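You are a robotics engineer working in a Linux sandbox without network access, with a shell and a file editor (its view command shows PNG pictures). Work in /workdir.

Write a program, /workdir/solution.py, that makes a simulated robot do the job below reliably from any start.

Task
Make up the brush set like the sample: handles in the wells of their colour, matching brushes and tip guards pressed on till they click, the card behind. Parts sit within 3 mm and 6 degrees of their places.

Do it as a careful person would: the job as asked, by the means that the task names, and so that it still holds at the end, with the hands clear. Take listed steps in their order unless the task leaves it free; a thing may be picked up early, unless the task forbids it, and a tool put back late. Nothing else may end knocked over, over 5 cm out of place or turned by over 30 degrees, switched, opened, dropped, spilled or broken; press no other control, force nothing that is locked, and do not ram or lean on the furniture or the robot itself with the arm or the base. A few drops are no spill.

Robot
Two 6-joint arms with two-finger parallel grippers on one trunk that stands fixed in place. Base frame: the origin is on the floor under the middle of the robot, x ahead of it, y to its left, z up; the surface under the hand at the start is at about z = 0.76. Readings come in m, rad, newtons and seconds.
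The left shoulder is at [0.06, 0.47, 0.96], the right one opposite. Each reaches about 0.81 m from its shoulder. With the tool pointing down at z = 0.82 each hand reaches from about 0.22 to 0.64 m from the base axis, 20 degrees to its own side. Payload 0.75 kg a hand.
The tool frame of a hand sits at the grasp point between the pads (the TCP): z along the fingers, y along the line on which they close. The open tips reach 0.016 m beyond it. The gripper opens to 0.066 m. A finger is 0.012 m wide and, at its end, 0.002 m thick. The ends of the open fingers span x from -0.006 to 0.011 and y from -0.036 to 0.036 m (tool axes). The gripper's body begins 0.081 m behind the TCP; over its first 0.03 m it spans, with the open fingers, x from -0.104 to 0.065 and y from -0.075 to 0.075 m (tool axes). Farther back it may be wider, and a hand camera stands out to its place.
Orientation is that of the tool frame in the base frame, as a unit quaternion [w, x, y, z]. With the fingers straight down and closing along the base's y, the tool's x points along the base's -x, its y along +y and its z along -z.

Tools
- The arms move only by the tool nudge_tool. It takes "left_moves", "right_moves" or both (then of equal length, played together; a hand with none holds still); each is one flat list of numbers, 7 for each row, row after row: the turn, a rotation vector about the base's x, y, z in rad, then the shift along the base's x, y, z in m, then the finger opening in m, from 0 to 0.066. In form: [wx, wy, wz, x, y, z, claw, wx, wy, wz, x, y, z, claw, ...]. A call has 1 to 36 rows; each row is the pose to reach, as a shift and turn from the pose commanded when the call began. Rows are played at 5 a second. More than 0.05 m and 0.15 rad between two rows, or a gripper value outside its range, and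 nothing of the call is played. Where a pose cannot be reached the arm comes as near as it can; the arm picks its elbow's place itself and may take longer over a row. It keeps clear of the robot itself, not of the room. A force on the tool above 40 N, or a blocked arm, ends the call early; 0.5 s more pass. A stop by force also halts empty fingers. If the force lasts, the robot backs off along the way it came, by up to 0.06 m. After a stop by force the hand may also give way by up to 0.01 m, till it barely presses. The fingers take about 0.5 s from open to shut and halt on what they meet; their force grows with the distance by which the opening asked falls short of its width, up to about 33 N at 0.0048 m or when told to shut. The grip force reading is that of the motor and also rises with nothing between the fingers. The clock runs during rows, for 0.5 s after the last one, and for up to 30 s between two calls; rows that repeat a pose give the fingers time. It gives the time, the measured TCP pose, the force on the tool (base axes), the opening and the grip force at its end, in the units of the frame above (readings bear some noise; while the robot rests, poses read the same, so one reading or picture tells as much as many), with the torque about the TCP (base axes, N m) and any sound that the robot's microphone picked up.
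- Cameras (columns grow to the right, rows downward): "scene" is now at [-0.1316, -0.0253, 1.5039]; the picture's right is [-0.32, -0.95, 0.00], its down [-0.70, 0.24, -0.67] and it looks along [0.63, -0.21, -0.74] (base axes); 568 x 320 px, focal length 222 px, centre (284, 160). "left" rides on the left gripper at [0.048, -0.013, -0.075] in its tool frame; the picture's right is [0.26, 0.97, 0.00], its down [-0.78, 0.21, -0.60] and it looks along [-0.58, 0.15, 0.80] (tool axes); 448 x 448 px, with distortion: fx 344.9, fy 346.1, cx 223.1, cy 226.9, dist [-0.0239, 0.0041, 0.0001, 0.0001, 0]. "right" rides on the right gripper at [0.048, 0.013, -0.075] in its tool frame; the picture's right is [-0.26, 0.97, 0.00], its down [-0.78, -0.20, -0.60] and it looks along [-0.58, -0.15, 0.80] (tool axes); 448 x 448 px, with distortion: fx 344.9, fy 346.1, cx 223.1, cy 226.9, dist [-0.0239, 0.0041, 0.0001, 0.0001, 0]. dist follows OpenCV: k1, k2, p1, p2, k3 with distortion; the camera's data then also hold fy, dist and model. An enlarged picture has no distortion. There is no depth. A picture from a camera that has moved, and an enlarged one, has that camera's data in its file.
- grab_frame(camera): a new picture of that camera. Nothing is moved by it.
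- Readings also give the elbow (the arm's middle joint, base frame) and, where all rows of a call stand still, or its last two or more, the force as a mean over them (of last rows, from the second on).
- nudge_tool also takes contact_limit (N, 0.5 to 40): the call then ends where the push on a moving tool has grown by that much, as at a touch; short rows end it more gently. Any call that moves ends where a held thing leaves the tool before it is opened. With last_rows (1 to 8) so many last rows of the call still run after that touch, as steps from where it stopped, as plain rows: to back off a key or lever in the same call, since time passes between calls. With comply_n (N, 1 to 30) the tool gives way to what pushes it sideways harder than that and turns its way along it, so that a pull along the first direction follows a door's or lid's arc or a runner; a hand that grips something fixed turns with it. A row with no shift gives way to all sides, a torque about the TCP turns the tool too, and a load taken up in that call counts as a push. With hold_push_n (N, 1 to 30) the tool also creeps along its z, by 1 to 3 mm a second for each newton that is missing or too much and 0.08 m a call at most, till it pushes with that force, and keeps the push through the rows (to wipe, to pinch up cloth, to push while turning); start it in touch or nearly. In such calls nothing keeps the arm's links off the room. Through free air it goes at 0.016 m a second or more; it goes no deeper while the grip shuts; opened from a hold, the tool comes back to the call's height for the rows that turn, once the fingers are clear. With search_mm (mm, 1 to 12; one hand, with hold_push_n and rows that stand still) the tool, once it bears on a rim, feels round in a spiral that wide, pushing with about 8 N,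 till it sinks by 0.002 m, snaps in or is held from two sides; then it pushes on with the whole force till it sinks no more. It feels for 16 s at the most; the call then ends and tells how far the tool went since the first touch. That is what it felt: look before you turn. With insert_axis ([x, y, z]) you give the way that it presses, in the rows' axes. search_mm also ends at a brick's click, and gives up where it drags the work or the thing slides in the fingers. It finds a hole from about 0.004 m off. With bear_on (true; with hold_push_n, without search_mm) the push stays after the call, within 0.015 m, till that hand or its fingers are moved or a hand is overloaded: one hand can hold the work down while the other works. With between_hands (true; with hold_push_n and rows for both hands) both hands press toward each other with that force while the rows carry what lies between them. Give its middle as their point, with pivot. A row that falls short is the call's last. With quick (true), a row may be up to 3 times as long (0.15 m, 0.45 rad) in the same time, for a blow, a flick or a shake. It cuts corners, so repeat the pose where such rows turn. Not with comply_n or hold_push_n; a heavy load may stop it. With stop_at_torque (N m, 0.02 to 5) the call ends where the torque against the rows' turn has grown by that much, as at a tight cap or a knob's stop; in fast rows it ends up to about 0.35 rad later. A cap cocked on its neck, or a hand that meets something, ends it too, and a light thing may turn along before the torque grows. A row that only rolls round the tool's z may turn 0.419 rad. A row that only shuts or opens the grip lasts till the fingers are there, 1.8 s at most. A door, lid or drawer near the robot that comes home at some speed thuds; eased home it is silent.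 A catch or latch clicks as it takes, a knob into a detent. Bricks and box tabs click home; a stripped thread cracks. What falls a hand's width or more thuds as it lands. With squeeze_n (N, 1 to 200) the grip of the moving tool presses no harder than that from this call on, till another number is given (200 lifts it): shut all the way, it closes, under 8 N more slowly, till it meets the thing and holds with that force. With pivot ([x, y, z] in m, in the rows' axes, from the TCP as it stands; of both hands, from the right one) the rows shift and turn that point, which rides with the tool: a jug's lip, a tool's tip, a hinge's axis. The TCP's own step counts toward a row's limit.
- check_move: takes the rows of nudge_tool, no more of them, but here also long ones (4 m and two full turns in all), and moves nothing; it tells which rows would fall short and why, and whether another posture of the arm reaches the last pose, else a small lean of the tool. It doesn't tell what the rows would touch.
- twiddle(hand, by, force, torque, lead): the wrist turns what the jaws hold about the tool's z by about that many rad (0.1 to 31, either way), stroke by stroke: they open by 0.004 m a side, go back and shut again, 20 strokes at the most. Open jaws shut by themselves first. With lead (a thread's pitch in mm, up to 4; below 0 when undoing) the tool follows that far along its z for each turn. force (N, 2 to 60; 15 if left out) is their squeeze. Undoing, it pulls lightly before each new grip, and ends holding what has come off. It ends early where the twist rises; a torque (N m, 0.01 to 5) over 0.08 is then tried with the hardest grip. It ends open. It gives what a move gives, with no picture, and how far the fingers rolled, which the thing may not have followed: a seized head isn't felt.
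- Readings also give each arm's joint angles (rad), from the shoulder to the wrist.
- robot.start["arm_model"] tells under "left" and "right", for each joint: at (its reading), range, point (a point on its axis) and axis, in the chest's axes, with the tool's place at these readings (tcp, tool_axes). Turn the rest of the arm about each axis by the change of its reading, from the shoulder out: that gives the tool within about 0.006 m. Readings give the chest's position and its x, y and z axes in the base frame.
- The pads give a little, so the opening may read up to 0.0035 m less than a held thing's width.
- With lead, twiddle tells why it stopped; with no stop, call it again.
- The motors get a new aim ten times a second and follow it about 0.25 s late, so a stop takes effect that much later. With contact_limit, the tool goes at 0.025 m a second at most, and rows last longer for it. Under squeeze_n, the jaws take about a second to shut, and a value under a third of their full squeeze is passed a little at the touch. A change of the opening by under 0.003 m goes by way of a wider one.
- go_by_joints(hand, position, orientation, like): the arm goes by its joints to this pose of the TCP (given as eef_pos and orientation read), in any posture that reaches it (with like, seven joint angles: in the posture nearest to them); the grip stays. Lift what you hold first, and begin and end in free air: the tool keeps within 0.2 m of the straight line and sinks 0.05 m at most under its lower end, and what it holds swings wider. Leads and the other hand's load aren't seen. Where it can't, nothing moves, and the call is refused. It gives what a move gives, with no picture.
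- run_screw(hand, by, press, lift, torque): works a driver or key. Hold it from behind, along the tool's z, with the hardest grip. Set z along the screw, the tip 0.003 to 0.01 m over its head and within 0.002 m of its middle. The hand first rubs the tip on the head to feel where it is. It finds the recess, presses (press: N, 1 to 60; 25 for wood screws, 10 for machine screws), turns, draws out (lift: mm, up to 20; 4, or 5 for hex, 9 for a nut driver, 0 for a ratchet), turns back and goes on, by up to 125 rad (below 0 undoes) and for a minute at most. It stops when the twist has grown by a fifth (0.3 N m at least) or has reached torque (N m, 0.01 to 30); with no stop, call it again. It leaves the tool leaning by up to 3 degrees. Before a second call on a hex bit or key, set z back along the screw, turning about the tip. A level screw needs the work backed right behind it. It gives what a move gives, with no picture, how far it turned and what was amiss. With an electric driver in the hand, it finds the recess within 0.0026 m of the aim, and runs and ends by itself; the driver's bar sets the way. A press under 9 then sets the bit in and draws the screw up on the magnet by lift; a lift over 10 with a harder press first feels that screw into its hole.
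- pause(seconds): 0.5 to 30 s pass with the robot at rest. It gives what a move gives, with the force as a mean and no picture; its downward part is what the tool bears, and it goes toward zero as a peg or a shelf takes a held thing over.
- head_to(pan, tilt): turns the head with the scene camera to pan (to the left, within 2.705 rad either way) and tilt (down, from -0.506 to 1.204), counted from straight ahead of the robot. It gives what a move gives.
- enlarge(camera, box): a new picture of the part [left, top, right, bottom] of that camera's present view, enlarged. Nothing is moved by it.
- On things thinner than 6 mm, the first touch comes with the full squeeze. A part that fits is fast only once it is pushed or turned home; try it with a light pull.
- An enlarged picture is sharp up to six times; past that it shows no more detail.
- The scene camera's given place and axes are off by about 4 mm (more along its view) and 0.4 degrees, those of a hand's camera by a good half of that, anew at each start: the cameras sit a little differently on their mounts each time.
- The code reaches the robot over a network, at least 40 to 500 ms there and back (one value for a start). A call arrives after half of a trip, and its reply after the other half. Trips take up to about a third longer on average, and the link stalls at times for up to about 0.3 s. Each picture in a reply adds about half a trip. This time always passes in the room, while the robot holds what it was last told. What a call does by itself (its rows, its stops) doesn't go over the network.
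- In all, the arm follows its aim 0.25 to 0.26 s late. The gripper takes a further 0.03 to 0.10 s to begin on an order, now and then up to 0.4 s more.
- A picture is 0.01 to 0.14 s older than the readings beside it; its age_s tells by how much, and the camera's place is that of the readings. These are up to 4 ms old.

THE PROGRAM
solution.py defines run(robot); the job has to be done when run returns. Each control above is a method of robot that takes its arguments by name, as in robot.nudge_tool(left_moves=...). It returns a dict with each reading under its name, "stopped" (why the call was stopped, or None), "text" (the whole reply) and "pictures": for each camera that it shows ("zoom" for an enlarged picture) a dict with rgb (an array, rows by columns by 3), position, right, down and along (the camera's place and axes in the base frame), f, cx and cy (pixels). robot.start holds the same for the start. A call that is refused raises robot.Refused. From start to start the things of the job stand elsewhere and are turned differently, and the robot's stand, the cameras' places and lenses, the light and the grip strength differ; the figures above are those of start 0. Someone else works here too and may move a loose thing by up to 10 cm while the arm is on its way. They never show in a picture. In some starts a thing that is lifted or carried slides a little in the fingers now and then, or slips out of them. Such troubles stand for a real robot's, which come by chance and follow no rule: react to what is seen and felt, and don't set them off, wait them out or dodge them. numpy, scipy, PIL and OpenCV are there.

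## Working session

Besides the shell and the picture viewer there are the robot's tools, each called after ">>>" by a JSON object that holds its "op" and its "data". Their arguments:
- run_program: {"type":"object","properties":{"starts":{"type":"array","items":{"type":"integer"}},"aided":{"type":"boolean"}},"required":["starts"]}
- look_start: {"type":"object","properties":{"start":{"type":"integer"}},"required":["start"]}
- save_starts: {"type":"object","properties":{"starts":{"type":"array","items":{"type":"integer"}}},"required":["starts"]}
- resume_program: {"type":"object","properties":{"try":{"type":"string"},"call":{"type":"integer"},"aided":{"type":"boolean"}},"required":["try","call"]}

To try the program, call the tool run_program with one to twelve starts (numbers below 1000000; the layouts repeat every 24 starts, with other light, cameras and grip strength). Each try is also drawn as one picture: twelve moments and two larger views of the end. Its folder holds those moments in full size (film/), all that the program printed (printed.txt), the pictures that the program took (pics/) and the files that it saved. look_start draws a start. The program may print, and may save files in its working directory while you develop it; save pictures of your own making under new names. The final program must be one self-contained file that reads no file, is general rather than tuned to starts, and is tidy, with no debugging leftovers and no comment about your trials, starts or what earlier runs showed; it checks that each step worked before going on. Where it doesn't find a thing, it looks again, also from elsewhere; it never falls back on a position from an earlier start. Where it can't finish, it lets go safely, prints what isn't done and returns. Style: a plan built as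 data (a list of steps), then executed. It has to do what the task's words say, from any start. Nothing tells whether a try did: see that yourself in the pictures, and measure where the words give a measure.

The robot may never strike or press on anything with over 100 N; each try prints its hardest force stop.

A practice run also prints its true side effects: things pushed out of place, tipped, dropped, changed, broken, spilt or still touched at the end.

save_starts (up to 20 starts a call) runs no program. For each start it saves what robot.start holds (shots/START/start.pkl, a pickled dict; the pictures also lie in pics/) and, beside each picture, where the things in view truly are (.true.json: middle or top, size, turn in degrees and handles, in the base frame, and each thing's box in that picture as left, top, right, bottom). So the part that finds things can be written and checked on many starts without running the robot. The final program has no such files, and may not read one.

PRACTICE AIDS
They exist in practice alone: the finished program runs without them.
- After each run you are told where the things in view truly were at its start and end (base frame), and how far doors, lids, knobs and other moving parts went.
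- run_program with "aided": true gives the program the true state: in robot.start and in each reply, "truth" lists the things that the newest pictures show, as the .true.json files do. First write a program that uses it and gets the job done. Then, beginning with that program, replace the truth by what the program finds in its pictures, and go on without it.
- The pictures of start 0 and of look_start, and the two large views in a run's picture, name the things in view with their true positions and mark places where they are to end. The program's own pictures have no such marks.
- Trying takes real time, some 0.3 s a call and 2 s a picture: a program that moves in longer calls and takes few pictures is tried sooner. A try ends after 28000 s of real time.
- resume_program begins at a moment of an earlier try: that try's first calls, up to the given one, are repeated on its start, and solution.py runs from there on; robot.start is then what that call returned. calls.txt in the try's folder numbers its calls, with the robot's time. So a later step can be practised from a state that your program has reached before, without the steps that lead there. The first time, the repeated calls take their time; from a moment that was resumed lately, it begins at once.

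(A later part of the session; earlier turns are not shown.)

```bash
cd /workdir; cat src/a_geometry.py src/b_arm.py
```

```text
import copy

import numpy as np
import cv2
from scipy.optimize import least_squares
from scipy.spatial.transform import Rotation

MM = 0.001
DEG = np.pi / 180
UP = np.array([0.0, 0.0, 1.0])
UNITS = np.repeat([MM, DEG], 3)


class Setback(Exception):
    """A step did not work out and may be tried again."""


class Stopped(Setback):
    """An arm did not get to the end of its move."""


# ---------------------------------------------------------------- geometry

def norm(v):
    return float(np.linalg.norm(v))


def unit(v):
    return np.asarray(v, float) / max(norm(v), 1e-12)


def wrap(angle):
    return (angle + np.pi) % (2 * np.pi) - np.pi


def turn(vector):
    return cv2.Rodrigues(np.asarray(vector, float))[0]


def turn_of(matrix):
    return Rotation.from_matrix(matrix).as_rotvec()


def turn_between(a, b):
    """The shortest rotation vector that takes direction a to direction b."""
    axis = np.cross(a, b)
    return unit(axis) * np.arctan2(norm(axis), np.dot(a, b))


def about(axis, angle):
    """Rotation matrices about a coordinate axis, for an angle or an array of them."""
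    angle = np.asarray(angle, float)
    i, j = (axis + 1) % 3, (axis + 2) % 3
    out = np.zeros(angle.shape + (3, 3))
    out[..., axis, axis] = 1
    out[..., i, i] = out[..., j, j] = np.cos(angle)
    out[..., j, i] = np.sin(angle)
    out[..., i, j] = -np.sin(angle)
    return out


def frame(rotation=np.eye(3), place=(0, 0, 0)):
    out = np.eye(4)
    out[:3, :3], out[:3, 3] = rotation, place
    return out


def level(x, y, z, yaw=0.0):
    return frame(about(2, yaw), (x, y, z))


def yaw_of(pose):
    return float(np.arctan2(pose[1, 0], pose[0, 0]))


def inverse(pose):
    return frame(pose[:3, :3].T, -pose[:3, :3].T @ pose[:3, 3])


def carry(pose, points):
    return np.asarray(points, float) @ pose[:3, :3].T + pose[:3, 3]


def shifted(pose, by):
    return frame(pose[:3, :3], pose[:3, 3] + by)


def twisted(pose, twist):
    """The pose shifted by twist[:3] and turned about its own origin by twist[3:]."""
    return frame(turn(twist[3:]) @ pose[:3, :3], pose[:3, 3] + twist[:3])


def twist_to(pose, goal):
    return np.r_[goal[:3, 3] - pose[:3, 3], turn_of(goal[:3, :3] @ pose[:3, :3].T)]


def tool_axes(heading, tilt, flipped=False):
    """Fingers down, then swung by tilt to point toward heading; they close level."""
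    return (about(2, heading) @ about(1, -tilt) @ np.diag([-1.0, 1.0, -1.0])
            @ about(2, np.pi * flipped))


# ---------------------------------------------------------------- the arms

JOINTS = [0, 1, 3, 4, 5, 6]          # of the seven readings, the third is no joint
UPPER_ARM, ELBOW_BEND, FOREARM, HAND = 0.3059, 0.1974, 0.3, 0.1997
DEAD_BAND = np.array([5, 12, 6, 5, 7, 5]) * 1e-3     # rad that friction holds each joint
LAG = np.array([3.5, 12, 5.5, 4, 4.5, 3]) * 1e-3      # rad that it stops short of its aim
STIFFNESS = np.array([100, 265, 227, 20, 110, 10])    # N m for each rad that a joint is off its aim
FULL_OPEN = 0.066


class Arm:
    """Kinematics and driver of one arm. Poses are true ones: readings plus joint offsets."""

    def __init__(self, link, side):
        model = link.start["arm_model"][side]
        self.link, self.side = link, side
        self.sign = 1 if side == "right" else -1
        self.shoulder = np.add(model["point"][1], link.reply["chest position"])
        self.limits = np.array(model["range"])[JOINTS]
        self.offsets = np.zeros(6)
        self.mount_error = np.zeros(6)
        self.given_mount = inverse(self.read_pose) @ given_pose(link.start["pictures"][side])
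        self.opening = min(self.width, FULL_OPEN)
        self.held = None
        self.rest()
        self.commanded, self.synced = self.read_pose, False

    def reading(self, name):
        return self.link.reply[f"{self.side}_{name}"]

    @property
    def read_joints(self):
        return np.array(self.reading("joint angles"))[JOINTS]

    @property
    def read_pose(self):
        rotation = Rotation.from_quat(np.roll(self.reading("orientation"), -1))
        return frame(rotation.as_matrix(), self.reading("eef_pos"))

    @property
    def width(self):
        return self.reading("grip_width")

    @property
    def joints(self):
        return self.read_joints + self.offsets

    @property
    def pose(self):
        return self.correction(self.read_joints, self.offsets) @ self.read_pose

    @property
    def mount(self):
        return self.given_mount @ twisted(np.eye(4), self.mount_error)

    def correction(self, read_joints, offsets):
        return self.forward(read_joints + offsets) @ inverse(self.forward(read_joints))

    def chain(self, q):
        """Elbow, wrist and tool pose for joint angles, or for an array of them."""
        q = np.asarray(q, float)
        swing = about(2, self.sign * q[..., 0])
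        elbow = self.shoulder + (swing @ about(1, q[..., 1] + ELBOW_BEND))[..., 2] * UPPER_ARM
        fore = swing @ about(1, q[..., 1] + q[..., 2])
        wrist = elbow + fore[..., 2] * FOREARM
        tool = np.zeros(q.shape[:-1] + (4, 4))
        tool[..., :3, :3] = (fore @ about(2, self.sign * q[..., 3]) @ about(1, q[..., 4])
                             @ about(2, self.sign * q[..., 5]))
        tool[..., :3, 3] = wrist + tool[..., :3, 2] * HAND
        tool[..., 3, 3] = 1
        return elbow, wrist, tool

    def forward(self, q):
        return self.chain(q)[2]

    def postures(self, pose):
        """The joint angles, within their limits, that give a tool pose."""
        reach = pose[:3, 3] - pose[:3, 2] * HAND - self.shoulder
        span = norm(reach)
        if not 0.05 < span < UPPER_ARM + FOREARM - 2 * MM:
            return []
        swing = np.arctan2(reach[1], reach[0])
        at_shoulder = np.arccos((UPPER_ARM ** 2 + span ** 2 - FOREARM ** 2) / (2 * UPPER_ARM * span))
        at_elbow = np.arccos((UPPER_ARM ** 2 + FOREARM ** 2 - span ** 2) / (2 * UPPER_ARM * FOREARM))
        upper = np.arccos(reach[2] / span) - at_shoulder
        fore = upper + np.pi - at_elbow
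        m = (about(2, swing) @ about(1, fore)).T @ pose[:3, :3]
        out = []
        for s in (1, -1):
            q = np.array([self.sign * swing, upper - ELBOW_BEND, fore - upper + ELBOW_BEND,
                          self.sign * np.arctan2(s * m[1, 2], s * m[0, 2]),
                          s * np.arccos(np.clip(m[2, 2], -1, 1)),
                          self.sign * np.arctan2(s * m[2, 1], -s * m[2, 0])])
            read = q - self.offsets
            if np.all((read > self.limits[:, 0] + 0.06) & (read < self.limits[:, 1] - 0.06)):
                out.append(q)
        return out

    def posture_near(self, pose, near):
        found = self.postures(pose)
        return min(found, key=lambda q: norm(q - near)) if found else None

    def line(self, q, goal, step=0.01):
        """Postures along the straight way from posture q to a tool pose, or None."""
        start = self.forward(q)
        twist = twist_to(start, goal)
        count = int(max(norm(twist[:3]) / step, norm(twist[3:]) / 0.08)) + 1
        out = []
        for i in range(1, count + 1):
            following = self.posture_near(twisted(start, twist * i / count), q)
            if following is None or np.abs(following - q).max() > 0.4:
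                return None
            out.append(following)
            q = following
        return out

    def jacobian(self, q):
        poses = self.forward(q + np.vstack([np.zeros(6), np.eye(6) * 1e-5]))
        return np.array([twist_to(poses[0], pose) for pose in poses[1:]]).T / 1e-5

    def aim_for(self, q):
        """The pose to command so that the arm, for all its sag and friction, rests in posture q."""
        elbow, wrist, _ = self.chain(q)
        sag = np.zeros(6)
        sag[1] = 0.043 * norm((wrist - self.shoulder)[:2])
        sag[2] = 0.022 * norm((wrist - elbow)[:2])
        return self.forward(q - self.offsets - sag + LAG * self.sense + self.trim + self.push)

    def play(self, postures, pushes=None, **options):
        """Plays postures as rows, with further rows between them where steps are too long."""
        aims = [self.commanded]
        for i, q in enumerate(postures):
            self.sense = np.clip(self.sense + 4 * (q - self.target) / DEAD_BAND, -1, 1)
            self.target, self.push = q, self.push if pushes is None else pushes[i]
            twist = twist_to(aims[-1], self.aim_for(q))
            count = int(max(norm(twist[:3]) / 0.048, norm(twist[3:]) / 0.145)) + 1
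            aims += [twisted(aims[-1], twist * k / count) for k in range(1, count + 1)]
        for first in range(1, len(aims), 36):
            rows = []
            for aim in aims[first:first + 36]:
                twist = twist_to(self.commanded, aim)
                rows += [*twist[3:], *twist[:3], self.opening]
            reply = self.link.call("nudge_tool", **{f"{self.side}_moves": [float(x) for x in rows]},
                                   **options)
            self.commanded = aim
            why = reply["stopped"] or ("out of reach" if "out of reach" in reply["text"] else None)
            if why:
                self.rest()
                self.commanded, self.synced = self.aim_for(self.target), False
                raise Stopped(f"the {self.side} arm was stopped: {why}")

    def rest(self):
        """Takes the posture that the arm is in for the one that it should be in."""
        self.target, (self.trim, self.sense, self.push) = self.joints, np.zeros((3, 6))

    def follow(self, way, speed=1.0, **options):
        """Moves through a list of postures, easing in and out; speed 1 is the fastest."""
        way = np.vstack([self.target, way])
        way = np.vstack([np.linspace(a, b, 4, endpoint=False) for a, b in zip(way, way[1:])] + [way[-1]])
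        poses = self.forward(way)
        steps = np.abs([twist_to(a, b) for a, b in zip(poses, poses[1:])])
        effort = np.max([np.linalg.norm(steps[:, :3], axis=1) / 0.04,
                         np.linalg.norm(steps[:, 3:], axis=1) / 0.12,
                         np.abs(np.diff(way, axis=0)).max(1) / 0.13], 0) / speed
        done = np.r_[0, np.cumsum(effort + 1e-9)]
        count = int(done[-1]) + 2
        pace = np.minimum(1, np.minimum(np.arange(1, count + 1), np.arange(count, 0, -1)) / 2)
        marks = np.cumsum(pace) / pace.sum() * done[-1]
        self.play(np.array([np.interp(marks, done, joint) for joint in way.T]).T, **options)

    def glide(self, pose, speed=0.4, **options):
        way = self.line(self.target, pose)
        if way is None:
            raise Setback(f"the {self.side} arm cannot go straight there")
        self.follow(way, speed, **options)

    def settle(self, pose, back=UP, tolerance=0.6 * MM, tries=5):
        """Comes to a pose from one side, with a better aim each time, till it rests there.

        Every joint arrives the way that it turns when the tool goes on from there, so that
        friction holds it back by the same amount each time and in the move that follows.
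        """
        q = self.posture_near(pose, self.target)
        if q is None:
            raise Setback(f"out of the {self.side} arm's reach")
        jacobian = self.jacobian(q)
        lead = np.linalg.solve(jacobian, np.r_[back * 0.007, 0, 0, 0])
        lead = np.where(lead < 0, -1, 1) * np.maximum(np.abs(lead), 1.4 * DEAD_BAND)
        if norm(self.forward(self.target)[:3, 3] - pose[:3, 3]) > 0.025:
            self.glide(self.forward(q + lead), 0.6)
        for attempt in range(tries):
            self.play([q + lead * share for share in (1, 1, 0.6, 0.25, 0, 0)])
            miss = twist_to(self.pose, pose)
            self.link.trace("settle", self.side, attempt, -miss[:3] / MM, (self.joints - q) * 1e3, self.trim * 1e3, np.sign(lead))
            if norm(miss[:3] - 0.7 * back * (miss[:3] @ back)) < tolerance:
                break
            self.trim = self.trim + np.linalg.solve(jacobian, miss) * max(0.3, 0.6 / (attempt + 1))

    def press(self, force, point):
        """Presses straight down at a point with so many newtons, by aiming beyond the posture."""
        load = np.array([0, 0, -force])
        lever = point - self.forward(self.target)[:3, 3]
        push = self.jacobian(self.target).T @ np.r_[load, np.cross(lever, load)] / STIFFNESS
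        steps = int(abs(push[1] - self.push[1]) / 0.009) + 1
        pushes = [*np.linspace(self.push, push, steps + 1)[1:], push]
        self.play([self.target] * len(pushes), pushes)

    def grip(self, opening, **options):
        self.opening = float(np.clip(opening, 0, FULL_OPEN))
        self.play([self.target] * 3, **options)

    def jump(self, q):
        """Goes to a posture by the joints; this also makes the commanded pose known."""
        self.rest()
        aim = self.aim_for(q)
        self.link.call("go_by_joints", hand=self.side, position=aim[:3, 3].tolist(),
                       orientation=np.roll(Rotation.from_matrix(aim[:3, :3]).as_quat(), 1).tolist(),
                       like=np.insert(q - self.offsets, 2, 0.0).tolist())
        self.commanded, self.target, self.synced = aim, q, True


class Link:
    """The robot, with its newest readings."""

    def __init__(self, robot):
        self.robot, self.start, self.reply = robot, robot.start, robot.start
        self.clicks = 0

    def trace(self, *what):
        pass

    def call(self, name, **arguments):
        reply = getattr(self.robot, name)(**arguments)
        if "left_eef_pos" in reply:
            self.reply = reply
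        self.clicks += any(f"heard: {sound}" in reply["text"] for sound in ("snap", "click"))
        return reply
```

```bash
cd /workdir; cat src/c_vision.py src/d_stand.py src/e_parts.py
```

```text
# ---------------------------------------------------------------- pictures

COLOURS = ("red", "yellow", "green", "blue")


def given_pose(data):
    left, _, right = np.linalg.svd(np.array([data["right"], data["down"], data["along"]], float).T)
    return frame(left @ right, data["position"])


def vividness(rgb, colour):
    """How strongly pixels show a colour; above 1 they have it for sure."""
    r, g, b = np.moveaxis(np.asarray(rgb, np.float32), -1, 0)
    if colour == "red":
        return np.minimum((r - g) / (0.4 * r + 4), (r - b) / (0.42 * r + 4)) * (g - b < 0.27 * (r - b))
    if colour == "yellow":
        return (g - b) / (0.46 * g + 5) * ((g > 0.57 * r) & (g < 1.05 * r))
    if colour == "green":
        return np.minimum(g - r, g - b) / (0.2 * g + 4)
    if colour == "blue":
        return np.minimum((b - r) / (0.28 * b + 4), (b - g) / (0.17 * b + 3))
    return np.minimum((b - r) / (0.2 * b + 4), (g - r) / (0.15 * g + 1))      # the card's dark blue band


class Picture:
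    def __init__(self, data, pose):
        self.rgb = np.ascontiguousarray(data["rgb"], np.uint8)
        self.values = self.rgb.astype(np.float32)
        self.size = np.array(self.rgb.shape[1::-1])
        self.given, self.pose = given_pose(data), pose
        self.focal = np.array([data["f"], data.get("fy", data["f"])], float)
        self.centre = np.array([data["cx"], data["cy"]], float)
        self.dist = np.array(data.get("dist", np.zeros(2)), float)
        self.masks = {}
        self.covered = np.zeros(self.rgb.shape[:2], np.uint8)

    def project(self, points):
        local = carry(inverse(self.pose), points)
        flat = local[..., :2] / np.maximum(local[..., 2:], 0.01)
        r2 = np.minimum((flat ** 2).sum(-1, keepdims=True), 1.5)
        return flat * (1 + self.dist[0] * r2 + self.dist[1] * r2 ** 2) * self.focal + self.centre

    def rays(self, pixels):
        flat = bent = (np.asarray(pixels, float) - self.centre) / self.focal
        for _ in range(3):
            r2 = (flat ** 2).sum(-1, keepdims=True)
            flat = bent / (1 + self.dist[0] * r2 + self.dist[1] * r2 ** 2)
        return np.concatenate([flat, np.ones_like(r2)], -1) @ self.pose[:3, :3].T

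    def at_height(self, pixels, z):
        rays, eye = self.rays(pixels), self.pose[:3, 3]
        return eye + rays * (z - eye[2]) / np.minimum(rays[..., 2:], -1e-3)

    def shows(self, pixels, border=2):
        inside = np.clip(pixels, border, self.size - 1 - border)
        return np.all(inside == pixels, -1) & (self.covered[tuple(inside.astype(int).T[::-1])] == 0)

    def behind(self, bodies):
        """The picture with convex bodies, each a set of points, marked as covering it."""
        out = copy.copy(self)
        out.covered = self.covered.copy()
        for points in bodies:
            pixels = np.clip(self.project(points), -5000, 5000).astype(np.int32)
            if carry(inverse(self.pose), points)[:, 2].min() > 0:
                cv2.fillConvexPoly(out.covered, cv2.convexHull(pixels), 1)
        return out

    def sample(self, pixels):
        pixels = pixels.astype(np.float32)
        return cv2.remap(self.values, pixels[..., 0], pixels[..., 1], cv2.INTER_LINEAR,
                         borderMode=cv2.BORDER_REPLICATE)

    def mask(self, colour):
        if colour not in self.masks:
            self.masks[colour] = vividness(cv2.GaussianBlur(self.values, (0, 0), 0.6), colour) > 1
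        return self.masks[colour]

    def scale(self, point):
        """Pixels to a metre at a point."""
        return self.focal[0] / max((point - self.pose[:3, 3]) @ self.pose[:3, 2], 0.02)

    def edges(self, pixels, normals, colour, reach, gloss):
        """How far along each outward normal the colour ends, and where it was found to.

        A shiny rim may hide the colour for the last gloss pixels. With no colour, any edge will do.
        """
        steps = np.arange(-2 * int(reach + gloss + 3), 2 * int(reach + 3) + 1) / 2
        profile = self.sample(pixels[:, None] + normals[:, None] * steps[:, None])
        slope = np.linalg.norm(np.roll(profile, -1, 1) - np.roll(profile, 1, 1), axis=-1)
        score = slope * (np.abs(steps) <= reach)
        if colour:
            vivid = vividness(profile, colour)
            coloured = vivid > np.clip(0.7 * np.percentile(vivid, 90, axis=1, keepdims=True), 0.6, 1)
            score *= np.any([np.roll(coloured, k, 1) for k in range(4, 5 + int(2 * gloss))], 0)
            score *= ~np.roll(coloured, -4, 1)
        else:
            score = np.minimum(score, 30 + 0.05 * score) * (slope >= np.maximum(np.roll(slope, 1, 1), np.roll(slope, -1, 1)))
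            slope = np.minimum(slope, 30 + 0.05 * slope)
        best = (score / (1 + (steps / reach) ** 2)).argmax(1)
        rows = np.arange(len(best))[:, None]
        around = np.clip(best[:, None] + np.arange(-3, 4), 0, len(steps) - 1)
        peak = score[rows[:, 0], best]
        weights = np.maximum(slope[rows, around] - 0.4 * peak[:, None], 0) + 1e-9
        return (weights * steps[around]).sum(1) / weights.sum(1), peak > 8


def circle(radius, centre, count=48):
    angles = np.arange(count) * 2 * np.pi / count
    return np.c_[np.cos(angles), np.sin(angles), 0 * angles] * radius + centre


def fit_edges(pic, pose, spread, borders, first_reach=2.5 * MM):
    """Fits a pose to colour edges.

    spread is the covariance of the pose's twist; borders(pic, pose) lists (colour, points,
    next points), each pair a short piece of edge with the colour on its right in the picture.
    Returns the pose, the picture's information about it and the share of the edges that fit.
    """
    prior, start = np.linalg.inv(spread), pose
    information, share = np.zeros((6, 6)), 0.0
    scale = pic.scale(pose[:3, 3])
    for least, span in ((4, first_reach), (3, 1.2 * MM), (2, 0.6 * MM), (2, 0.5 * MM)):
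        reach = max(least, span * scale)
        points, normals, targets, count = [], [], [], 0
        for colour, here, there in borders(pic, pose):
            pixels = pic.project(carry(pose, here))
            along = pic.project(carry(pose, there)) - pixels
            normal = along[:, ::-1] * [1, -1] / (np.linalg.norm(along, axis=1, keepdims=True) + 1e-9)
            pixels, here = pixels + along / 2, (here + there) / 2
            seen = pic.shows(pixels, 4)
            if seen.any():
                offset, found = pic.edges(pixels[seen], normal[seen], colour, reach, 0.7 * MM * scale)
                points.append(here[seen][found])
                normals.append(normal[seen][found])
                targets.append((pixels[seen] + normal[seen] * offset[:, None])[found])
                count += int(seen.sum())
        if sum(map(len, points)) < 10:
            return start, np.zeros((6, 6)), 0.0
        points, normals, targets = np.vstack(points), np.vstack(normals), np.vstack(targets)
        noise = max(0.35, reach / 5)
        swell, unsure = 0.0, 0.3 + 0.06 * MM * scale       # blur and gloss shift all edges alike
        for _ in range(4):
            world = carry(pose, points)
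            pixels = pic.project(world)
            miss = ((targets - pixels) * normals).sum(1)
            push = np.stack([((pic.project(world + d) - pixels) * normals).sum(1) / 1e-5
                             for d in np.eye(3) * 1e-5], 1)
            rows = np.c_[push, np.cross(world - pose[:3, 3], push)]
            weights = 1 / (1 + ((miss - swell) / (1.5 * noise)) ** 2) ** 2 / (4 * noise ** 2)
            total, alike = weights.sum() + unsure ** -2, weights @ rows
            swell = weights @ miss / total
            information = rows.T @ (rows * weights[:, None]) - np.outer(alike, alike) / total
            pull = rows.T @ (weights * (miss - swell)) + prior @ twist_to(pose, start)
            pose = twisted(pose, np.linalg.solve(information + prior, pull))
        share = float((np.abs(miss) < max(0.9, 0.3 * MM * scale)).sum() / count)
    return pose, information, share


def likely_shifts(pic, pose, spread, point, most):
    """A grid of the shifts in the picture that a point of an unsure pose may have.

    Also returns how unlikely each is, and the matrix that turns a shift into the pose's twist.
    """
    push = (pic.project(point + np.eye(3) * 1e-5) - pic.project(point)).T / 1e-5
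    push = push @ np.c_[np.eye(3), -np.cross(np.eye(3), point - pose[:3, 3])]
    seen = push @ spread @ push.T + 4 * np.eye(2)
    span = np.minimum(3.5 * np.sqrt(np.diag(seen)), most).astype(int)
    shifts = np.stack(np.meshgrid(*(np.arange(-s, s + 1) for s in span)), -1)
    return shifts, (shifts @ np.linalg.inv(seen) * shifts).sum(-1), spread @ push.T @ np.linalg.inv(seen)


def line_up(pic, pose, spread, colour, outlines, hiding=()):
    """Shifts a pose till its outlines in the picture cover the likeliest patch of its colour.

    The bodies in hiding lie in front of it and shift with it.
    """
    points, pixels = (np.vstack(v) for v in zip(*outlines))
    middle = carry(pose, points.mean(0))
    shifts, costs, twists = likely_shifts(pic, pose, spread, middle, 250)
    band = int(max(2, 2.5 * MM * pic.scale(middle)))
    corner = np.floor(pixels.min(0)).astype(int) - band
    if np.ptp(pixels, axis=0).max() > 2 * pic.size.max():
        return pose
    shape = np.zeros(np.ceil(pixels.max(0) - corner).astype(int)[::-1] + band + 1, np.uint8)
    for _, outline in outlines:
        cv2.fillConvexPoly(shape, np.round(outline - corner).astype(np.int32), 1)
    template = 2.0 * shape - cv2.dilate(shape, np.ones((2 * band + 1,) * 2))
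    for body in hiding:
        cv2.fillConvexPoly(template, cv2.convexHull((pic.project(body) - corner).astype(np.int32)), 0)
    span = shifts[-1, -1]
    votes = ((pic.mask(colour) - 0.35) * (pic.covered == 0)).astype(np.float32)
    window = cv2.warpAffine(votes, np.c_[np.eye(2), span - corner],
                            tuple(int(v) for v in np.array(shape.shape[::-1]) + 2 * span))
    match = cv2.matchTemplate(window, template.astype(np.float32), cv2.TM_CCORR) / shape.sum()
    return twisted(pose, twists @ shifts.reshape(-1, 2)[(match - 0.015 * costs).argmax()])


def snap_to_edges(pic, poses, spread, borders):
    """Of some poses, each free to shift across the picture, the one whose borders lie on edges best."""
    blurred, best = cv2.GaussianBlur(pic.values, (0, 0), 1.0), (-np.inf, poses[0])
    slopes = np.stack([cv2.Sobel(blurred, cv2.CV_32F, *order) / 8 for order in ((1, 0), (0, 1))], -1)
    for rank, pose in enumerate(poses):
        (_, here, there), = borders(pic, pose)
        pixels = pic.project(carry(pose, here))
        normals = (pic.project(carry(pose, there)) - pixels)[:, ::-1] * [1, -1]
        shown = pic.shows(pixels, 4)
        if shown.sum() > 20:
            pixels, normals = pixels[shown], normals[shown] / np.linalg.norm(normals[shown], axis=1)[:, None]
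            shifts, costs, twists = likely_shifts(pic, pose, spread, carry(pose, here.mean(0)), 25)
            shifts, costs = shifts.reshape(-1, 2), costs.ravel()
            at = np.clip(np.round(pixels + shifts[:, None]).astype(int), 0, pic.size - 1)
            across = np.linalg.norm((slopes[at[..., 1], at[..., 0]] * normals[:, None]).sum(-1), axis=-1)
            match = np.minimum(across / 8, 1).mean(1) - 0.01 * costs - 0.002 * rank
            if match.max() > best[0]:
                best = match.max(), twisted(pose, twists @ shifts[match.argmax()])
    return best[1]


def spread_of(shift, turns):
    return np.diag(np.r_[np.ones(3) * shift, np.ones(3) * turns] ** 2)


# ---------------------------------------------------------------- the stand

TABLE, BOARD = 0.76, 0.769
STAND_TOP = TABLE + 0.036
WELLS = {colour: np.array([(i - 1.5) * 0.048, 0.0, 0.0]) for i, colour in enumerate(COLOURS)}
SLOT_Y, LEDGE = 0.032, 0.007          # the slot lies in a ledge below the top, against the step
RING_OUTER, RING_INNER = 0.0175, 0.0107


def ring_borders(empty=COLOURS):
    def borders(pic, pose):
        out = []
        for colour in COLOURS:
            outer = circle(RING_OUTER * 1.002, WELLS[colour])[::-1]
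            out.append((colour, outer, np.roll(outer, -1, 0)))
            if colour in empty:
                hole = circle(RING_INNER * 1.002, WELLS[colour])
                out.append((colour, hole, np.roll(hole, -1, 0)))
        return out
    return borders


def ring_centres(pic, colour):
    """Middles of the closed rings of a colour, taken to lie at the height of the stand."""
    contours, tree = cv2.findContours(pic.mask(colour).astype(np.uint8), cv2.RETR_CCOMP,
                                      cv2.CHAIN_APPROX_NONE)
    out = []
    for i, contour in enumerate(contours):
        if tree[0, i, 3] >= 0 and len(contour) >= 8:
            rim = pic.at_height(contour[:, 0], STAND_TOP)
            radii = np.linalg.norm(rim - rim.mean(0), axis=1)
            if 0.008 < radii.mean() < 0.015 and radii.std() < 0.25 * radii.mean():
                out.append(rim.mean(0))
    return out


def find_empty_stand(pic):
    """Pose of the stand from its open rings, with the picture's information, or None."""
    rings = [(colour, centre) for colour in COLOURS for centre in ring_centres(pic, colour)]
    best = []
    for i, (first, a) in enumerate(rings):
        for second, b in rings[i + 1:]:
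            gap = WELLS[second][0] - WELLS[first][0]
            if gap > 0 and 0.8 < norm(b - a) / gap < 1.25:
                row = [(colour, c) for colour, c in rings
                       if norm(a + (b - a) * (WELLS[colour][0] - WELLS[first][0]) / gap - c) < 0.008]
                best = max(best, row, key=len)
    if len(best) < 2:
        return None
    local, seen = np.array([WELLS[colour] for colour, _ in best]), np.array([c for _, c in best])
    along = seen[-1] - seen[0]
    pose = level(0, 0, 0, np.arctan2(along[1], along[0]))
    pose[:3, 3] = (seen - carry(pose, local)).mean(0)
    pixels, loose = pic.project(seen), np.repeat([0.03, 4 * DEG], 3)
    pose = twisted(pose, least_squares(
        lambda x: np.r_[(pic.project(carry(twisted(pose, x), local)) - pixels).ravel(), x / loose],
        np.zeros(6), x_scale=loose).x)
    pose, information, share = fit_edges(pic, pose, np.diag(loose ** 2), ring_borders())
    return (pose, information) if share > 0.4 else None


def calibrate(arms, sightings):
    """Joint offsets, camera mount errors and the stand's pose from sightings of the stand.

    A sighting is (camera, joint readings, the camera's given pose, the stand's pose in the
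    camera's frame, the whitening matrix of that pose's twist).
    Returns the scene camera's error, the stand's pose and the worst misfit.
    """
    hand_spread = np.r_[np.array([2, 1, 1, 3, 3, 4]) * DEG, [2.5 * MM] * 3, [0.25 * DEG] * 3]
    spread = np.r_[hand_spread, hand_spread, 4 * MM, 4 * MM, 8 * MM, [0.4 * DEG] * 3]
    first = sightings[0][2] @ sightings[0][3]

    def stand_of(x):
        return level(first[0, 3] + x[30], first[1, 3] + x[31], STAND_TOP, yaw_of(first) + x[32])

    def misfits(x):
        out = []
        for camera, joints, given, seen, whiten in sightings:
            own = {"left": x[:12], "right": x[12:24], "scene": x[24:30]}[camera]
            eye = given @ twisted(np.eye(4), own[-6:])
            if camera != "scene":
                eye = arms[camera].correction(joints, own[:6]) @ eye
            out.append(whiten @ twist_to(seen, inverse(eye) @ stand_of(x)))
        return np.array(out)

    x = least_squares(lambda x: np.r_[misfits(x).ravel(), x[:30] / spread], np.zeros(33),
                      x_scale=0.01, method="lm").x
    for side, own in (("left", x[:12]), ("right", x[12:24])):
        arms[side].target = arms[side].target + own[:6] - arms[side].offsets
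        arms[side].offsets, arms[side].mount_error = own[:6], own[6:]
    return x[24:30], stand_of(x), float(np.linalg.norm(misfits(x), axis=1).max())


def sighting(camera, joints, pic, pose, information):
    to_camera = np.kron(np.eye(2), pic.pose[:3, :3].T)
    spread = np.linalg.inv(information + np.eye(6)) + spread_of(0.4 * MM, 0.15 * DEG)
    whiten = np.linalg.cholesky(np.linalg.inv(to_camera @ spread @ to_camera.T)).T
    return camera, joints, pic.given, inverse(pic.pose) @ pose, whiten


# ---------------------------------------------------------------- the parts

# Coloured pieces of each kind as outlines of (height, radius), in mm from the lower end.
OUTLINES = {
    "handle": [[(0, 8.2), (1.8, 10.04), (79, 10.04), (80, 9)]],
    "brush": [[(14, 6.97), (30, 6.97), (32, 5)], [(0, 2.4), (1.5, 3.88), (14, 3.88)]],
    "guard": [[(0, 5.3), (0.8, 6.06), (12.8, 6.06), (16, 2.8)]],
}
STEM = OUTLINES["handle"] + [[(80, 6.97), (96, 6.97), (98, 5)]]          # a handle with its brush on
BRISTLE_RADIUS = {"red": 7, "yellow": 10.5, "green": 14.5, "blue": 18}
PAD_MIDDLE = 2.5 * MM


class Part:
    """A handle, brush or guard: round about its z, with the origin at its lower end."""

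    def __init__(self, kind, colour, outlines=None):
        self.kind, self.colour, self.name = kind, colour, f"{colour} {kind}"
        self.pose = self.spread = None
        self.fitted = False
        self.sunk = 0.0          # how much of its lower end a socket hides
        self.outlines = [np.array(outline) * MM for outline in outlines or OUTLINES[kind]]
        self.radius = self.outlines[0][:, 1].max()
        self.drums = [(o[0, 0], o[-1, 0], o[:, 1].max()) for o in self.outlines]
        if kind == "brush":
            self.drums += [(0.032, 0.134, 1.5 * MM), (0.06, 0.127, BRISTLE_RADIUS[colour] * MM)]

    def solids(self, pose):
        return [(pose @ level(0, 0, (low + high) / 2), (0, 0, (high - low) / 2), radius)
                for low, high, radius in self.drums]

    def spheres(self):
        return np.array([(0, 0, z, radius) for low, high, radius in self.drums
                         for z in np.linspace(low + radius / 2, high - radius / 2,
                                              int((high - low) / 0.012) + 2)])

    def bodies(self, pose):
        """What of the part stands out of its socket, as sets of points."""
        return [carry(pose, np.vstack([circle(radius + MM, (0, 0, z), 12) for z in (max(low, self.sunk), high)]))
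                for low, high, radius in self.drums if high > self.sunk]

    def surround(self, pose, margin):
        """Points around the coloured pieces, to frame a picture."""
        return np.vstack([carry(pose, circle(r + margin, (0, 0, z + dz), 8))
                          for outline in self.outlines for z, r in outline for dz in (-margin, margin)])

    def hulls(self, pic, pose, above=0.0):
        """For each coloured piece, the points of its border in a picture, going clockwise."""
        out = []
        for outline in self.outlines:
            if outline[-1, 0] > above:
                points = np.vstack([circle(r, (0, 0, max(z, above))) for z, r in outline])
                pixels = pic.project(carry(pose, points)).astype(np.float32)
                order = cv2.convexHull(pixels, returnPoints=False)[:, 0]
                out.append((points[order], pixels[order]))
        return out

    def borders(self, above=0.0):
        def borders(pic, pose):
            hulls, out = self.hulls(pic, pose, above), []
            for points, pixels in hulls:
                lengths = np.linalg.norm(np.roll(pixels, -1, 0) - pixels, axis=1)
                done = np.r_[0, np.cumsum(lengths)]
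                marks = np.linspace(0, done[-1], int(np.clip(done[-1] / 3, 24, 160)))
                path = np.array([np.interp(marks, done, np.r_[c, c[0]]) for c in points.T]).T
                keep = path[:-1, 2] > (above + 0.5 * MM if above else -1)
                for other in (other for _, other in hulls if other is not pixels):
                    keep &= [cv2.pointPolygonTest(other, (float(u), float(v)), True) < -2
                             for u, v in pic.project(carry(pose, path[:-1]))]
                out.append((self.colour, path[:-1][keep], path[1:][keep]))
            return out
        return borders


class Card:
    """The card: x along its lower edge from the middle, z up, and its print toward -y."""

    kind, colour, name, radius = "card", None, "card", 1.5 * MM
    LOW, HIGH, BAND = (-0.085, -0.0015, 0), (0.085, 0.0015, 0.115), 0.0815

    def __init__(self):
        self.pose = self.spread = None
        self.fitted, self.sunk = False, 0.014

    def corners(self, above=0.0):
        return np.array([(x, y, z) for x in (self.LOW[0], self.HIGH[0]) for y in (self.LOW[1], self.HIGH[1])
                         for z in (above, self.HIGH[2])])

    def solids(self, pose):
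        return [box(pose, self.LOW, self.HIGH)]

    def spheres(self):
        return np.array([(x, 0, z, 3 * MM) for x in np.linspace(-0.083, 0.083, 13)
                         for z in np.linspace(0.002, 0.113, 7)])

    def bodies(self, pose):
        return [carry(pose, self.corners(self.sunk))]

    def surround(self, pose, margin):
        return carry(pose, self.corners() + np.sign(self.corners() - (0, 0, 0.05)) * margin)

    def borders(self, above=0.0):
        """Its outline in a picture and, where the print shows, the lower edge of the band."""
        def borders(pic, pose):
            corners = self.corners(above)
            order = cv2.convexHull(pic.project(carry(pose, corners)).astype(np.float32), returnPoints=False)[:, 0]
            lines = [(a, b) for a, b in zip(corners[order], corners[np.roll(order, -1)])
                     if norm(b - a) > 0.01 and not (above and a[2] == b[2] == above)]
            if carry(inverse(pose), pic.pose[:3, 3])[1] < 0:
                lines.append([np.array([x, self.LOW[1], self.BAND]) for x in (self.LOW[0], self.HIGH[0])])
            paths = [np.linspace(a, b, int(norm(b - a) / 0.004)) for a, b in lines]
            return [(None, np.vstack([p[:-1] for p in paths]), np.vstack([p[1:] for p in paths]))]
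        return borders
```

```bash
cd /workdir; cat src/f_room.py src/g_cell.py
```

```text
# ---------------------------------------------------------------- keeping clear

def hand_spheres(opening):
    """Spheres (x, y, z, radius) that fill the hand and the wrist, in the tool frame."""
    out = []
    for z in np.linspace(14.5, -72, 13):
        radius = min(1 + (16 - z) / 6, 12)
        half = min(5.5 + (16 - z) * 0.355, 29.5 if z > -60 else 20) - radius
        out += [(PAD_MIDDLE / MM + across * half, side * (opening / MM / 2 + radius), z, radius)
                for across in (-1, 0, 1) for side in (-1, 1)]
    out += [(x, y, -91, 13) for x in (-9, 9) for y in range(-65, 66, 13)]
    out += [(54, y, -87, 14) for y in (-12, 12)] + [(32, 0, -90, 12), (-45, 0, -128, 18)]
    out += [(x, y, z, 20) for x, z in ((-92, -114), (-73, -124)) for y in (-8, 8)]
    out += [(-12, 0, -120, 30), (0, 0, -160, 36), (0, 0, -200, 38)]
    return np.array(out) * MM


def finger_bodies(tool, width):
    """Corners of what a hand's camera sees of the two fingers."""
    corners = np.array([(x, width / MM / 2 + y, z) for z, xs, ys in
                        ((16, (-3, 8), (0, 2)), (-52, (-28, 31), (3, 24))) for x in xs for y in ys]) * MM
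    return [carry(tool, corners * (1, side, 1)) for side in (-1, 1)]


def hand_bodies(tool):
    """Corners of the parts of a hand behind its fingers."""
    boxes = (((-20, 20), (-78, 78), (-104, -78)), ((-112, -30), (-28, 28), (-146, -94)),
             ((20, 68), (-26, 26), (-102, -73)), ((-40, 36), (-38, 38), (-240, -100)))
    return [carry(tool, np.array([(x, y, z) for x in xs for y in ys for z in zs]) * MM) for xs, ys, zs in boxes]


def box(pose, low, high):
    low, high = np.array(low, float), np.array(high, float)
    return pose @ level(*(low + high) / 2), (high - low) / 2, 0.0


def rod(start, end, radius):
    axes = turn(turn_between(UP, end - start))
    return frame(axes, (start + end) / 2), (0, 0, norm(end - start) / 2), radius


def gaps(solids, centres, radii):
    """For each set of spheres, the least distance to solids (pose, half sizes, rounding)."""
    least = np.full(len(centres), 1.0)
    for pose, half, rounding in solids:
        beyond = np.abs((centres - pose[:3, 3]) @ pose[:3, :3]) - half
        level_gap = np.hypot(np.maximum(beyond[..., 0], 0), np.maximum(beyond[..., 1], 0)) - rounding
        gap = np.hypot(np.maximum(level_gap, 0), np.maximum(beyond[..., 2], 0))
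        inside = np.minimum(np.maximum(beyond[..., 2], beyond[..., :2].max(-1) - rounding), 0)
        least = np.minimum(least, (gap + inside - radii).min(-1))
    return least


def clearance(arm, postures, solids, opening, load=None):
    """The gap between the solids and an arm, with the spheres that it carries, in each posture."""
    elbow, wrist, tool = arm.chain(np.atleast_2d(postures))
    spheres = hand_spheres(opening) if load is None else np.vstack([hand_spheres(opening), load])
    centres = spheres[:, :3] @ tool[:, :3, :3].transpose(0, 2, 1) + tool[:, None, :3, 3]
    forearm = wrist[:, None] + (elbow - wrist)[:, None] * np.linspace(0.15, 0.9, 6)[:, None]
    return gaps(solids, np.concatenate([centres, forearm], 1), np.r_[spheres[:, 3], [0.036] * 6])


def strain(arm, q):
    """How awkward a posture is: stretched, folded, near a joint's end or with a straight wrist."""
    reach = arm.chain(q)[1] - arm.shoulder
    read = q - arm.offsets
    to_end = np.minimum(read - arm.limits[:, 0], arm.limits[:, 1] - read).min()
    return (max(0, (norm(reach) - 0.55) / 0.03) ** 2 + max(0, (0.17 - norm(reach[:2])) / 0.04) ** 2
            + max(0, (0.6 - abs(q[4])) / 0.25) ** 2 + max(0, (0.25 - to_end) / 0.15) ** 2
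            + 0.1 * q[3] ** 2 + 0.05 * q[5] ** 2)


def stances(arm, tools, solids, opening, back, rise):
    """Rates tool poses at which to take or leave a thing.

    The hand has to get there from back along its fingers and from straight above. Returns
    (cost, index of the pose, posture) for those that will do, the best first.
    """
    found = []
    for index, tool in enumerate(tools):
        for q in arm.postures(tool):
            way = [q] + [arm.posture_near(shifted(tool, by * share), q)
                         for by in (-tool[:3, 2] * back, UP * rise) for share in (0.5, 1)]
            if all(p is not None and np.abs(p - q).max() < 1.0 and abs(p[4]) > 0.25 for p in way):
                found.append((index, way))
    if not found:
        return []
    ways = np.vstack([way for _, way in found])
    flat = [pose[2, 3] + half[2] < STAND_TOP + MM and pose[2, 2] > 0.9 for pose, half, _ in solids]
    below, beside = (clearance(arm, ways, [s for s, f in zip(solids, flat) if f == wanted], opening)
                     .reshape(-1, 5).min(1) for wanted in (True, False))
    out = [(max(strain(arm, q) for q in way) + max(0, (0.022 - gap) / 0.008) ** 2, index, way[0])
           for (index, way), low, gap in zip(found, below, beside) if low > 0 and gap > 3 * MM]
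    return sorted(out, key=lambda stance: stance[0])


def route(arm, start, goal, solids, opening, load, margin=0.018):
    """Postures that lead clear of the solids from start to goal, by as low a way as will do."""
    ends = arm.forward(np.array([start, goal]))[:, :3, 3]
    at_ends = clearance(arm, [start, goal], solids, opening, load) - 1.5 * MM
    checked = {}

    def clear(a, b):
        key = frozenset((a.tobytes(), b.tobytes()))
        if key not in checked:
            way = np.linspace(a, b, int(np.abs(b - a).max() / 0.025) + 2)
            away = np.linalg.norm(arm.forward(way)[:, None, :3, 3] - ends, axis=-1)
            need = np.minimum(margin, (at_ends + 0.2 * np.maximum(away - 0.01, 0)).min(1))
            checked[key] = all(np.all(clearance(arm, way[k::5], solids, opening, load) >= need[k::5])
                               for k in (2, 0, 4, 1, 3) if k < len(way))
        return checked[key]

    def escapes(q):
        tool, out = arm.forward(q), [[q]]
        inward = unit((arm.shoulder - tool[:3, 3]) * [1, 1, 0])
        for way in (UP, unit(UP - tool[:3, 2]), unit(2 * UP + inward), unit(2 * UP - inward)):
            chain = [q]
            for length in (0.03, 0.06, 0.1, 0.15, 0.21, 0.28):
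                following = arm.posture_near(shifted(tool, way * length), chain[-1])
                if following is None:
                    break
                chain = chain + [following]
                out.append(chain)
        return out

    def length(way):
        return (np.abs(np.diff(way, axis=0)) * [3, 3, 3, 1, 1, 1]).max(1).sum()

    outs, ins = ([way for way in escapes(q) if all(map(clear, way, way[1:]))] for q in (start, goal))
    ways = [out + into[::-1] for out in outs for into in ins]
    high = np.array([(start[0] + goal[0]) / 2, -0.3, 1.6, 0, 0.9, 0])
    ways += [out + [high] + into[::-1] for out in outs[::2] for into in ins[::2]]
    for way in sorted(ways, key=length):
        if all(map(clear, way, way[1:])):
            return way[1:]
    return None


# ---------------------------------------------------------------- seeing and moving

PARK = np.array([-0.55, -0.55, 1.85, 0.0, 1.55, 0.0])
SIGHT_LINE = unit([-0.37, 0.0, 0.93])      # in the tool frame, a way that the camera sees freely


def upright_spread(across, height, lean):
    return np.diag(np.array([across, across, height, lean, lean, lean]) ** 2)


def axis_onto(tool, held, goal):
    """The tool pose that puts a held round thing on a goal pose, turning it no more than needed."""
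    axes = turn(turn_between((tool @ held)[:3, 2], goal[:3, 2])) @ tool[:3, :3]
    return frame(axes, goal[:3, 3] - axes @ held[:3, 3])


class Cell:
    """What is known of the work place, and the means to look and to move in it."""

    def __init__(self, robot):
        self.link = Link(robot)
        self.arms = {side: Arm(self.link, side) for side in ("right", "left")}
        self.parts = {(kind, colour): Part(kind, colour) for kind in OUTLINES for colour in COLOURS}
        self.card = self.parts["card", None] = Card()
        self.stand = None
        self.fixtures = []
        self.scene_error = np.zeros(6)
        self.scene_pose = None

    def note(self, *what):
        pass

    def state(self, arm, label):
        pass

    def drawn(self, pic, pose, borders, label):
        pass

    # -- pictures

    def eye(self, camera):
        """A camera's present view without its pixels, to tell where things would show."""
        pose = self.scene_pose if camera == "scene" else self.arms[camera].pose @ self.arms[camera].mount
        return Picture(self.link.start["pictures"][camera], pose)

    def picture(self, camera, around=None, most=4.0):
        """A new picture, enlarged around the given points if there are any."""
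        if around is None:
            data = self.link.call("grab_frame", camera=camera)["pictures"][camera]
        else:
            eye = self.eye(camera)
            pixels = np.clip(eye.project(around), 0, eye.size)
            size = eye.size * np.clip((np.ptp(pixels, axis=0) / eye.size).max(), 1 / most, 1)
            corner = np.clip((pixels.min(0) + pixels.max(0) - size) / 2, 0, eye.size - size)
            area = [int(v) for v in np.r_[corner, corner + size]]
            data = self.link.call("enlarge", camera=camera, box=area)["pictures"]["zoom"]
        if camera == "scene":
            self.scene_pose = given_pose(data) @ twisted(np.eye(4), self.scene_error)
            return Picture(data, self.scene_pose)
        arm = self.arms[camera]
        pic = Picture(data, arm.correction(arm.read_joints, arm.offsets) @ given_pose(data)
                      @ twisted(np.eye(4), arm.mount_error))
        return pic.behind(finger_bodies(arm.pose, arm.width))

    def pose_of(self, part):
        return next((a.pose @ a.held[1] for a in self.arms.values() if a.held and a.held[0] is part),
                    part.pose)

    def screened(self, pic, target, seen=()):
        """The picture with the parts, but for those to be seen, marked where they hide a point."""
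        eye, bodies = pic.pose[:3, 3], []
        for part in self.parts.values():
            if part not in seen and part.pose is not None:
                bodies += [body for body in part.bodies(self.pose_of(part))
                           if norm(body.mean(0) - eye) < norm(target - eye) + 0.005]
        return pic.behind(bodies)

    def fit(self, pic, part, pose, spread, above=0.0, hiding=()):
        """Fits a part to a picture; returns its pose and spread, or None if it does not show there."""
        own = [other for other in self.parts.values() if other.colour == part.colour
               and (other.fitted or other.kind == part.kind)]
        pic = self.screened(pic, carry(pose, UP * part.outlines[0][-1, 0]), own)
        lined = line_up(pic, pose, spread, part.colour, part.hulls(pic, pose, above), hiding)
        pic = pic.behind([carry(lined @ inverse(pose), body) for body in hiding])
        pose, information, share = fit_edges(pic, lined, spread, part.borders(above))
        self.drawn(pic, pose, part.borders(above), f"{part.name} {share:.2f}")
        return (pose, np.linalg.inv(np.linalg.inv(spread) + information)) if share > 0.4 else None

    def sight(self, arm, part, doubt, pic=None):
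        """Measures a part that is not in the hand; doubt adds to what is unsure about it."""
        pic = pic or self.picture(arm.side, part.surround(part.pose, 0.02), 2.5)
        found = self.fit(pic, part, part.pose, part.spread + doubt, part.sunk)
        if not found:
            raise Setback(f"the {part.name} is not where it was")
        self.note("sight", part.name, found[0][:3, 3], twist_to(part.pose, found[0]) / UNITS)
        part.pose, part.spread = found

    def sight_held(self, arm, pic=None):
        """Measures how a part sits between the fingers."""
        part, held = arm.held
        if abs(arm.width - 2 * part.radius + MM) > 3 * MM:
            raise Setback(f"the {part.name} is not in the hand")
        pose = arm.pose @ held
        pic = pic or self.picture(arm.side, part.surround(pose, 0.015), 2.5)
        lever = np.eye(6)
        lever[:3, 3:] = -np.cross(np.eye(3), pose[:3, 3] - carry(arm.pose, (PAD_MIDDLE, 0, 0.008)))
        lever = lever @ np.kron(np.eye(2), arm.pose[:3, :3])
        for slack in (1, 5):
            loose = np.array([0.5 * slack, 1, 0.5 * slack, 1, 2 * slack, 1]) * UNITS
            slide = np.r_[pose[:3, 2], 0, 0, 0] * 2 * slack * MM
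            found = self.fit(pic, part, pose, lever @ np.diag(loose ** 2) @ lever.T + np.outer(slide, slide))
            if found:
                arm.held = part, inverse(arm.pose) @ found[0]
                self.note("held", part.name, twist_to(held, arm.held[1]) / UNITS, arm.width)
                return
        raise Setback(f"cannot see how the {part.name} sits in the hand")

    def fit_stand(self, pic):
        """The stand's pose as a picture shows it."""
        rings = ring_borders([colour for colour in COLOURS if not self.parts["handle", colour].fitted])
        pic = self.screened(pic, self.stand[:3, 3] - UP * 0.1)
        pose, _, share = fit_edges(pic, self.stand, upright_spread(3 * MM, MM, 0.4 * DEG), rings, 5 * MM)
        self.drawn(pic, pose, rings, f"stand {share:.2f}")
        self.note("stand", twist_to(self.stand, pose) / UNITS, share)
        if share < 0.35:
            raise Setback("the stand is not where it was")
        return pose

    def move_stand(self, pose):
        for part in self.parts.values():
            if part.fitted:
                part.pose = pose @ inverse(self.stand) @ part.pose
        self.stand = pose

    # -- moving

    def other(self, arm):
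        return next(a for a in self.arms.values() if a is not arm)

    def solids(self, arm, without=(), floor=BOARD, other_at=None):
        """What an arm has to keep clear of, with the other arm as it is or in a given posture."""
        other = self.other(arm)
        elbow, wrist, tool = other.chain(other.joints if other_at is None else other_at)
        out = [box(np.eye(4), (-1, -2, 0), (2, 2, floor)),
               box(np.eye(4), (-0.4, -0.58, 0), (0.2, 0.58, 0.83)),
               (level(*arm.shoulder), (0, 0, 0.04), 0.07),
               rod(elbow, wrist, 0.06), rod(wrist, tool[:3, 3], 0.1)] + self.fixtures
        if self.stand is not None:
            out.append(box(self.stand, (-0.1, -0.022, -0.036), (0.1, 0.044, 0)))
        held = [a.held[0] for a in self.arms.values() if a.held]
        for part in self.parts.values():
            if part.pose is not None and part not in held and part not in without:
                out += part.solids(part.pose)
        return out

    def load(self, arm):
        """Spheres that fill what an arm holds, in its tool frame."""
        spheres = arm.held[0].spheres() if arm.held else np.zeros((0, 4))
        return np.c_[carry(arm.held[1], spheres[:, :3]), spheres[:, 3]] if arm.held else spheres

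    def travel(self, arm, goal, opening=None, margin=0.018):
        """Takes an arm to a posture by a way that is clear."""
        if not arm.synced:
            arm.jump(arm.joints)
        arm.trim, arm.push = np.zeros((2, 6))
        opening = arm.opening if opening is None else opening
        way = route(arm, arm.target, goal, self.solids(arm), max(opening, arm.width), self.load(arm), margin)
        if way is None:
            raise Setback(f"no clear way for the {arm.side} arm")
        arm.opening = opening
        arm.follow(way, 0.7 if arm.held else 1.0)

    def park(self, arm):
        if norm(arm.target - PARK) > 0.2:
            self.travel(arm, PARK)

    def viewpoints(self, arm, target, distance, headings, tilts):
        """Rated postures, the best first, in which the hand's camera sees a point from that far."""
        outward = np.arctan2(*(target - arm.shoulder)[1::-1])
        tools = []
        for heading in headings:
            for tilt in tilts:
                axes = tool_axes(outward + heading * DEG, tilt * DEG)
                tools.append(frame(axes, target - axes @ (SIGHT_LINE * distance + arm.mount[:3, 3])))
        return [(cost, q) for cost, _, q in stances(arm, tools, self.solids(arm), FULL_OPEN, 0.02, 0.02)]

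    # -- calibration

    def calibrate_arms(self):
        """Looks at the stand from several sides, to learn where hands and cameras truly are."""
        corners = carry(self.stand, circle(0.11, (0, 0, 0), 8))
        pic = self.picture("scene", corners, 6)
        found = find_empty_stand(pic)
        sightings = [sighting("scene", None, pic, *found)] if found else []
        views = {"right": [((0, 15), (5, 15), 0.3), ((-45, -35), (25, 15), 0.27),
                           ((50, 35), (25, 15), 0.27), ((10, -10, 25), (45, 35), 0.26)],
                 "left": [((0, 15), (20, 30), 0.33), ((35, 25, 15), (25, 35), 0.33),
                          ((-30, -20, -10), (30, 40), 0.33)]}
        for side, arm in self.arms.items():
            for headings, tilts, distance in views[side]:
                for _, q in self.viewpoints(arm, self.stand[:3, 3], distance, headings, tilts)[:1]:
                    self.travel(arm, q, FULL_OPEN, 0.035)
                    pic = self.picture(side)
                    found = find_empty_stand(pic)
                    if found:
                        sightings.append(sighting(side, arm.read_joints, pic, *found))
                        self.scene_error, self.stand, misfit = calibrate(self.arms, sightings)
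                        self.drawn(pic, found[0], ring_borders(), f"stand {misfit:.1f}")
                    self.note("view", side, found is not None and misfit, arm.offsets / DEG)
            self.park(arm)
```

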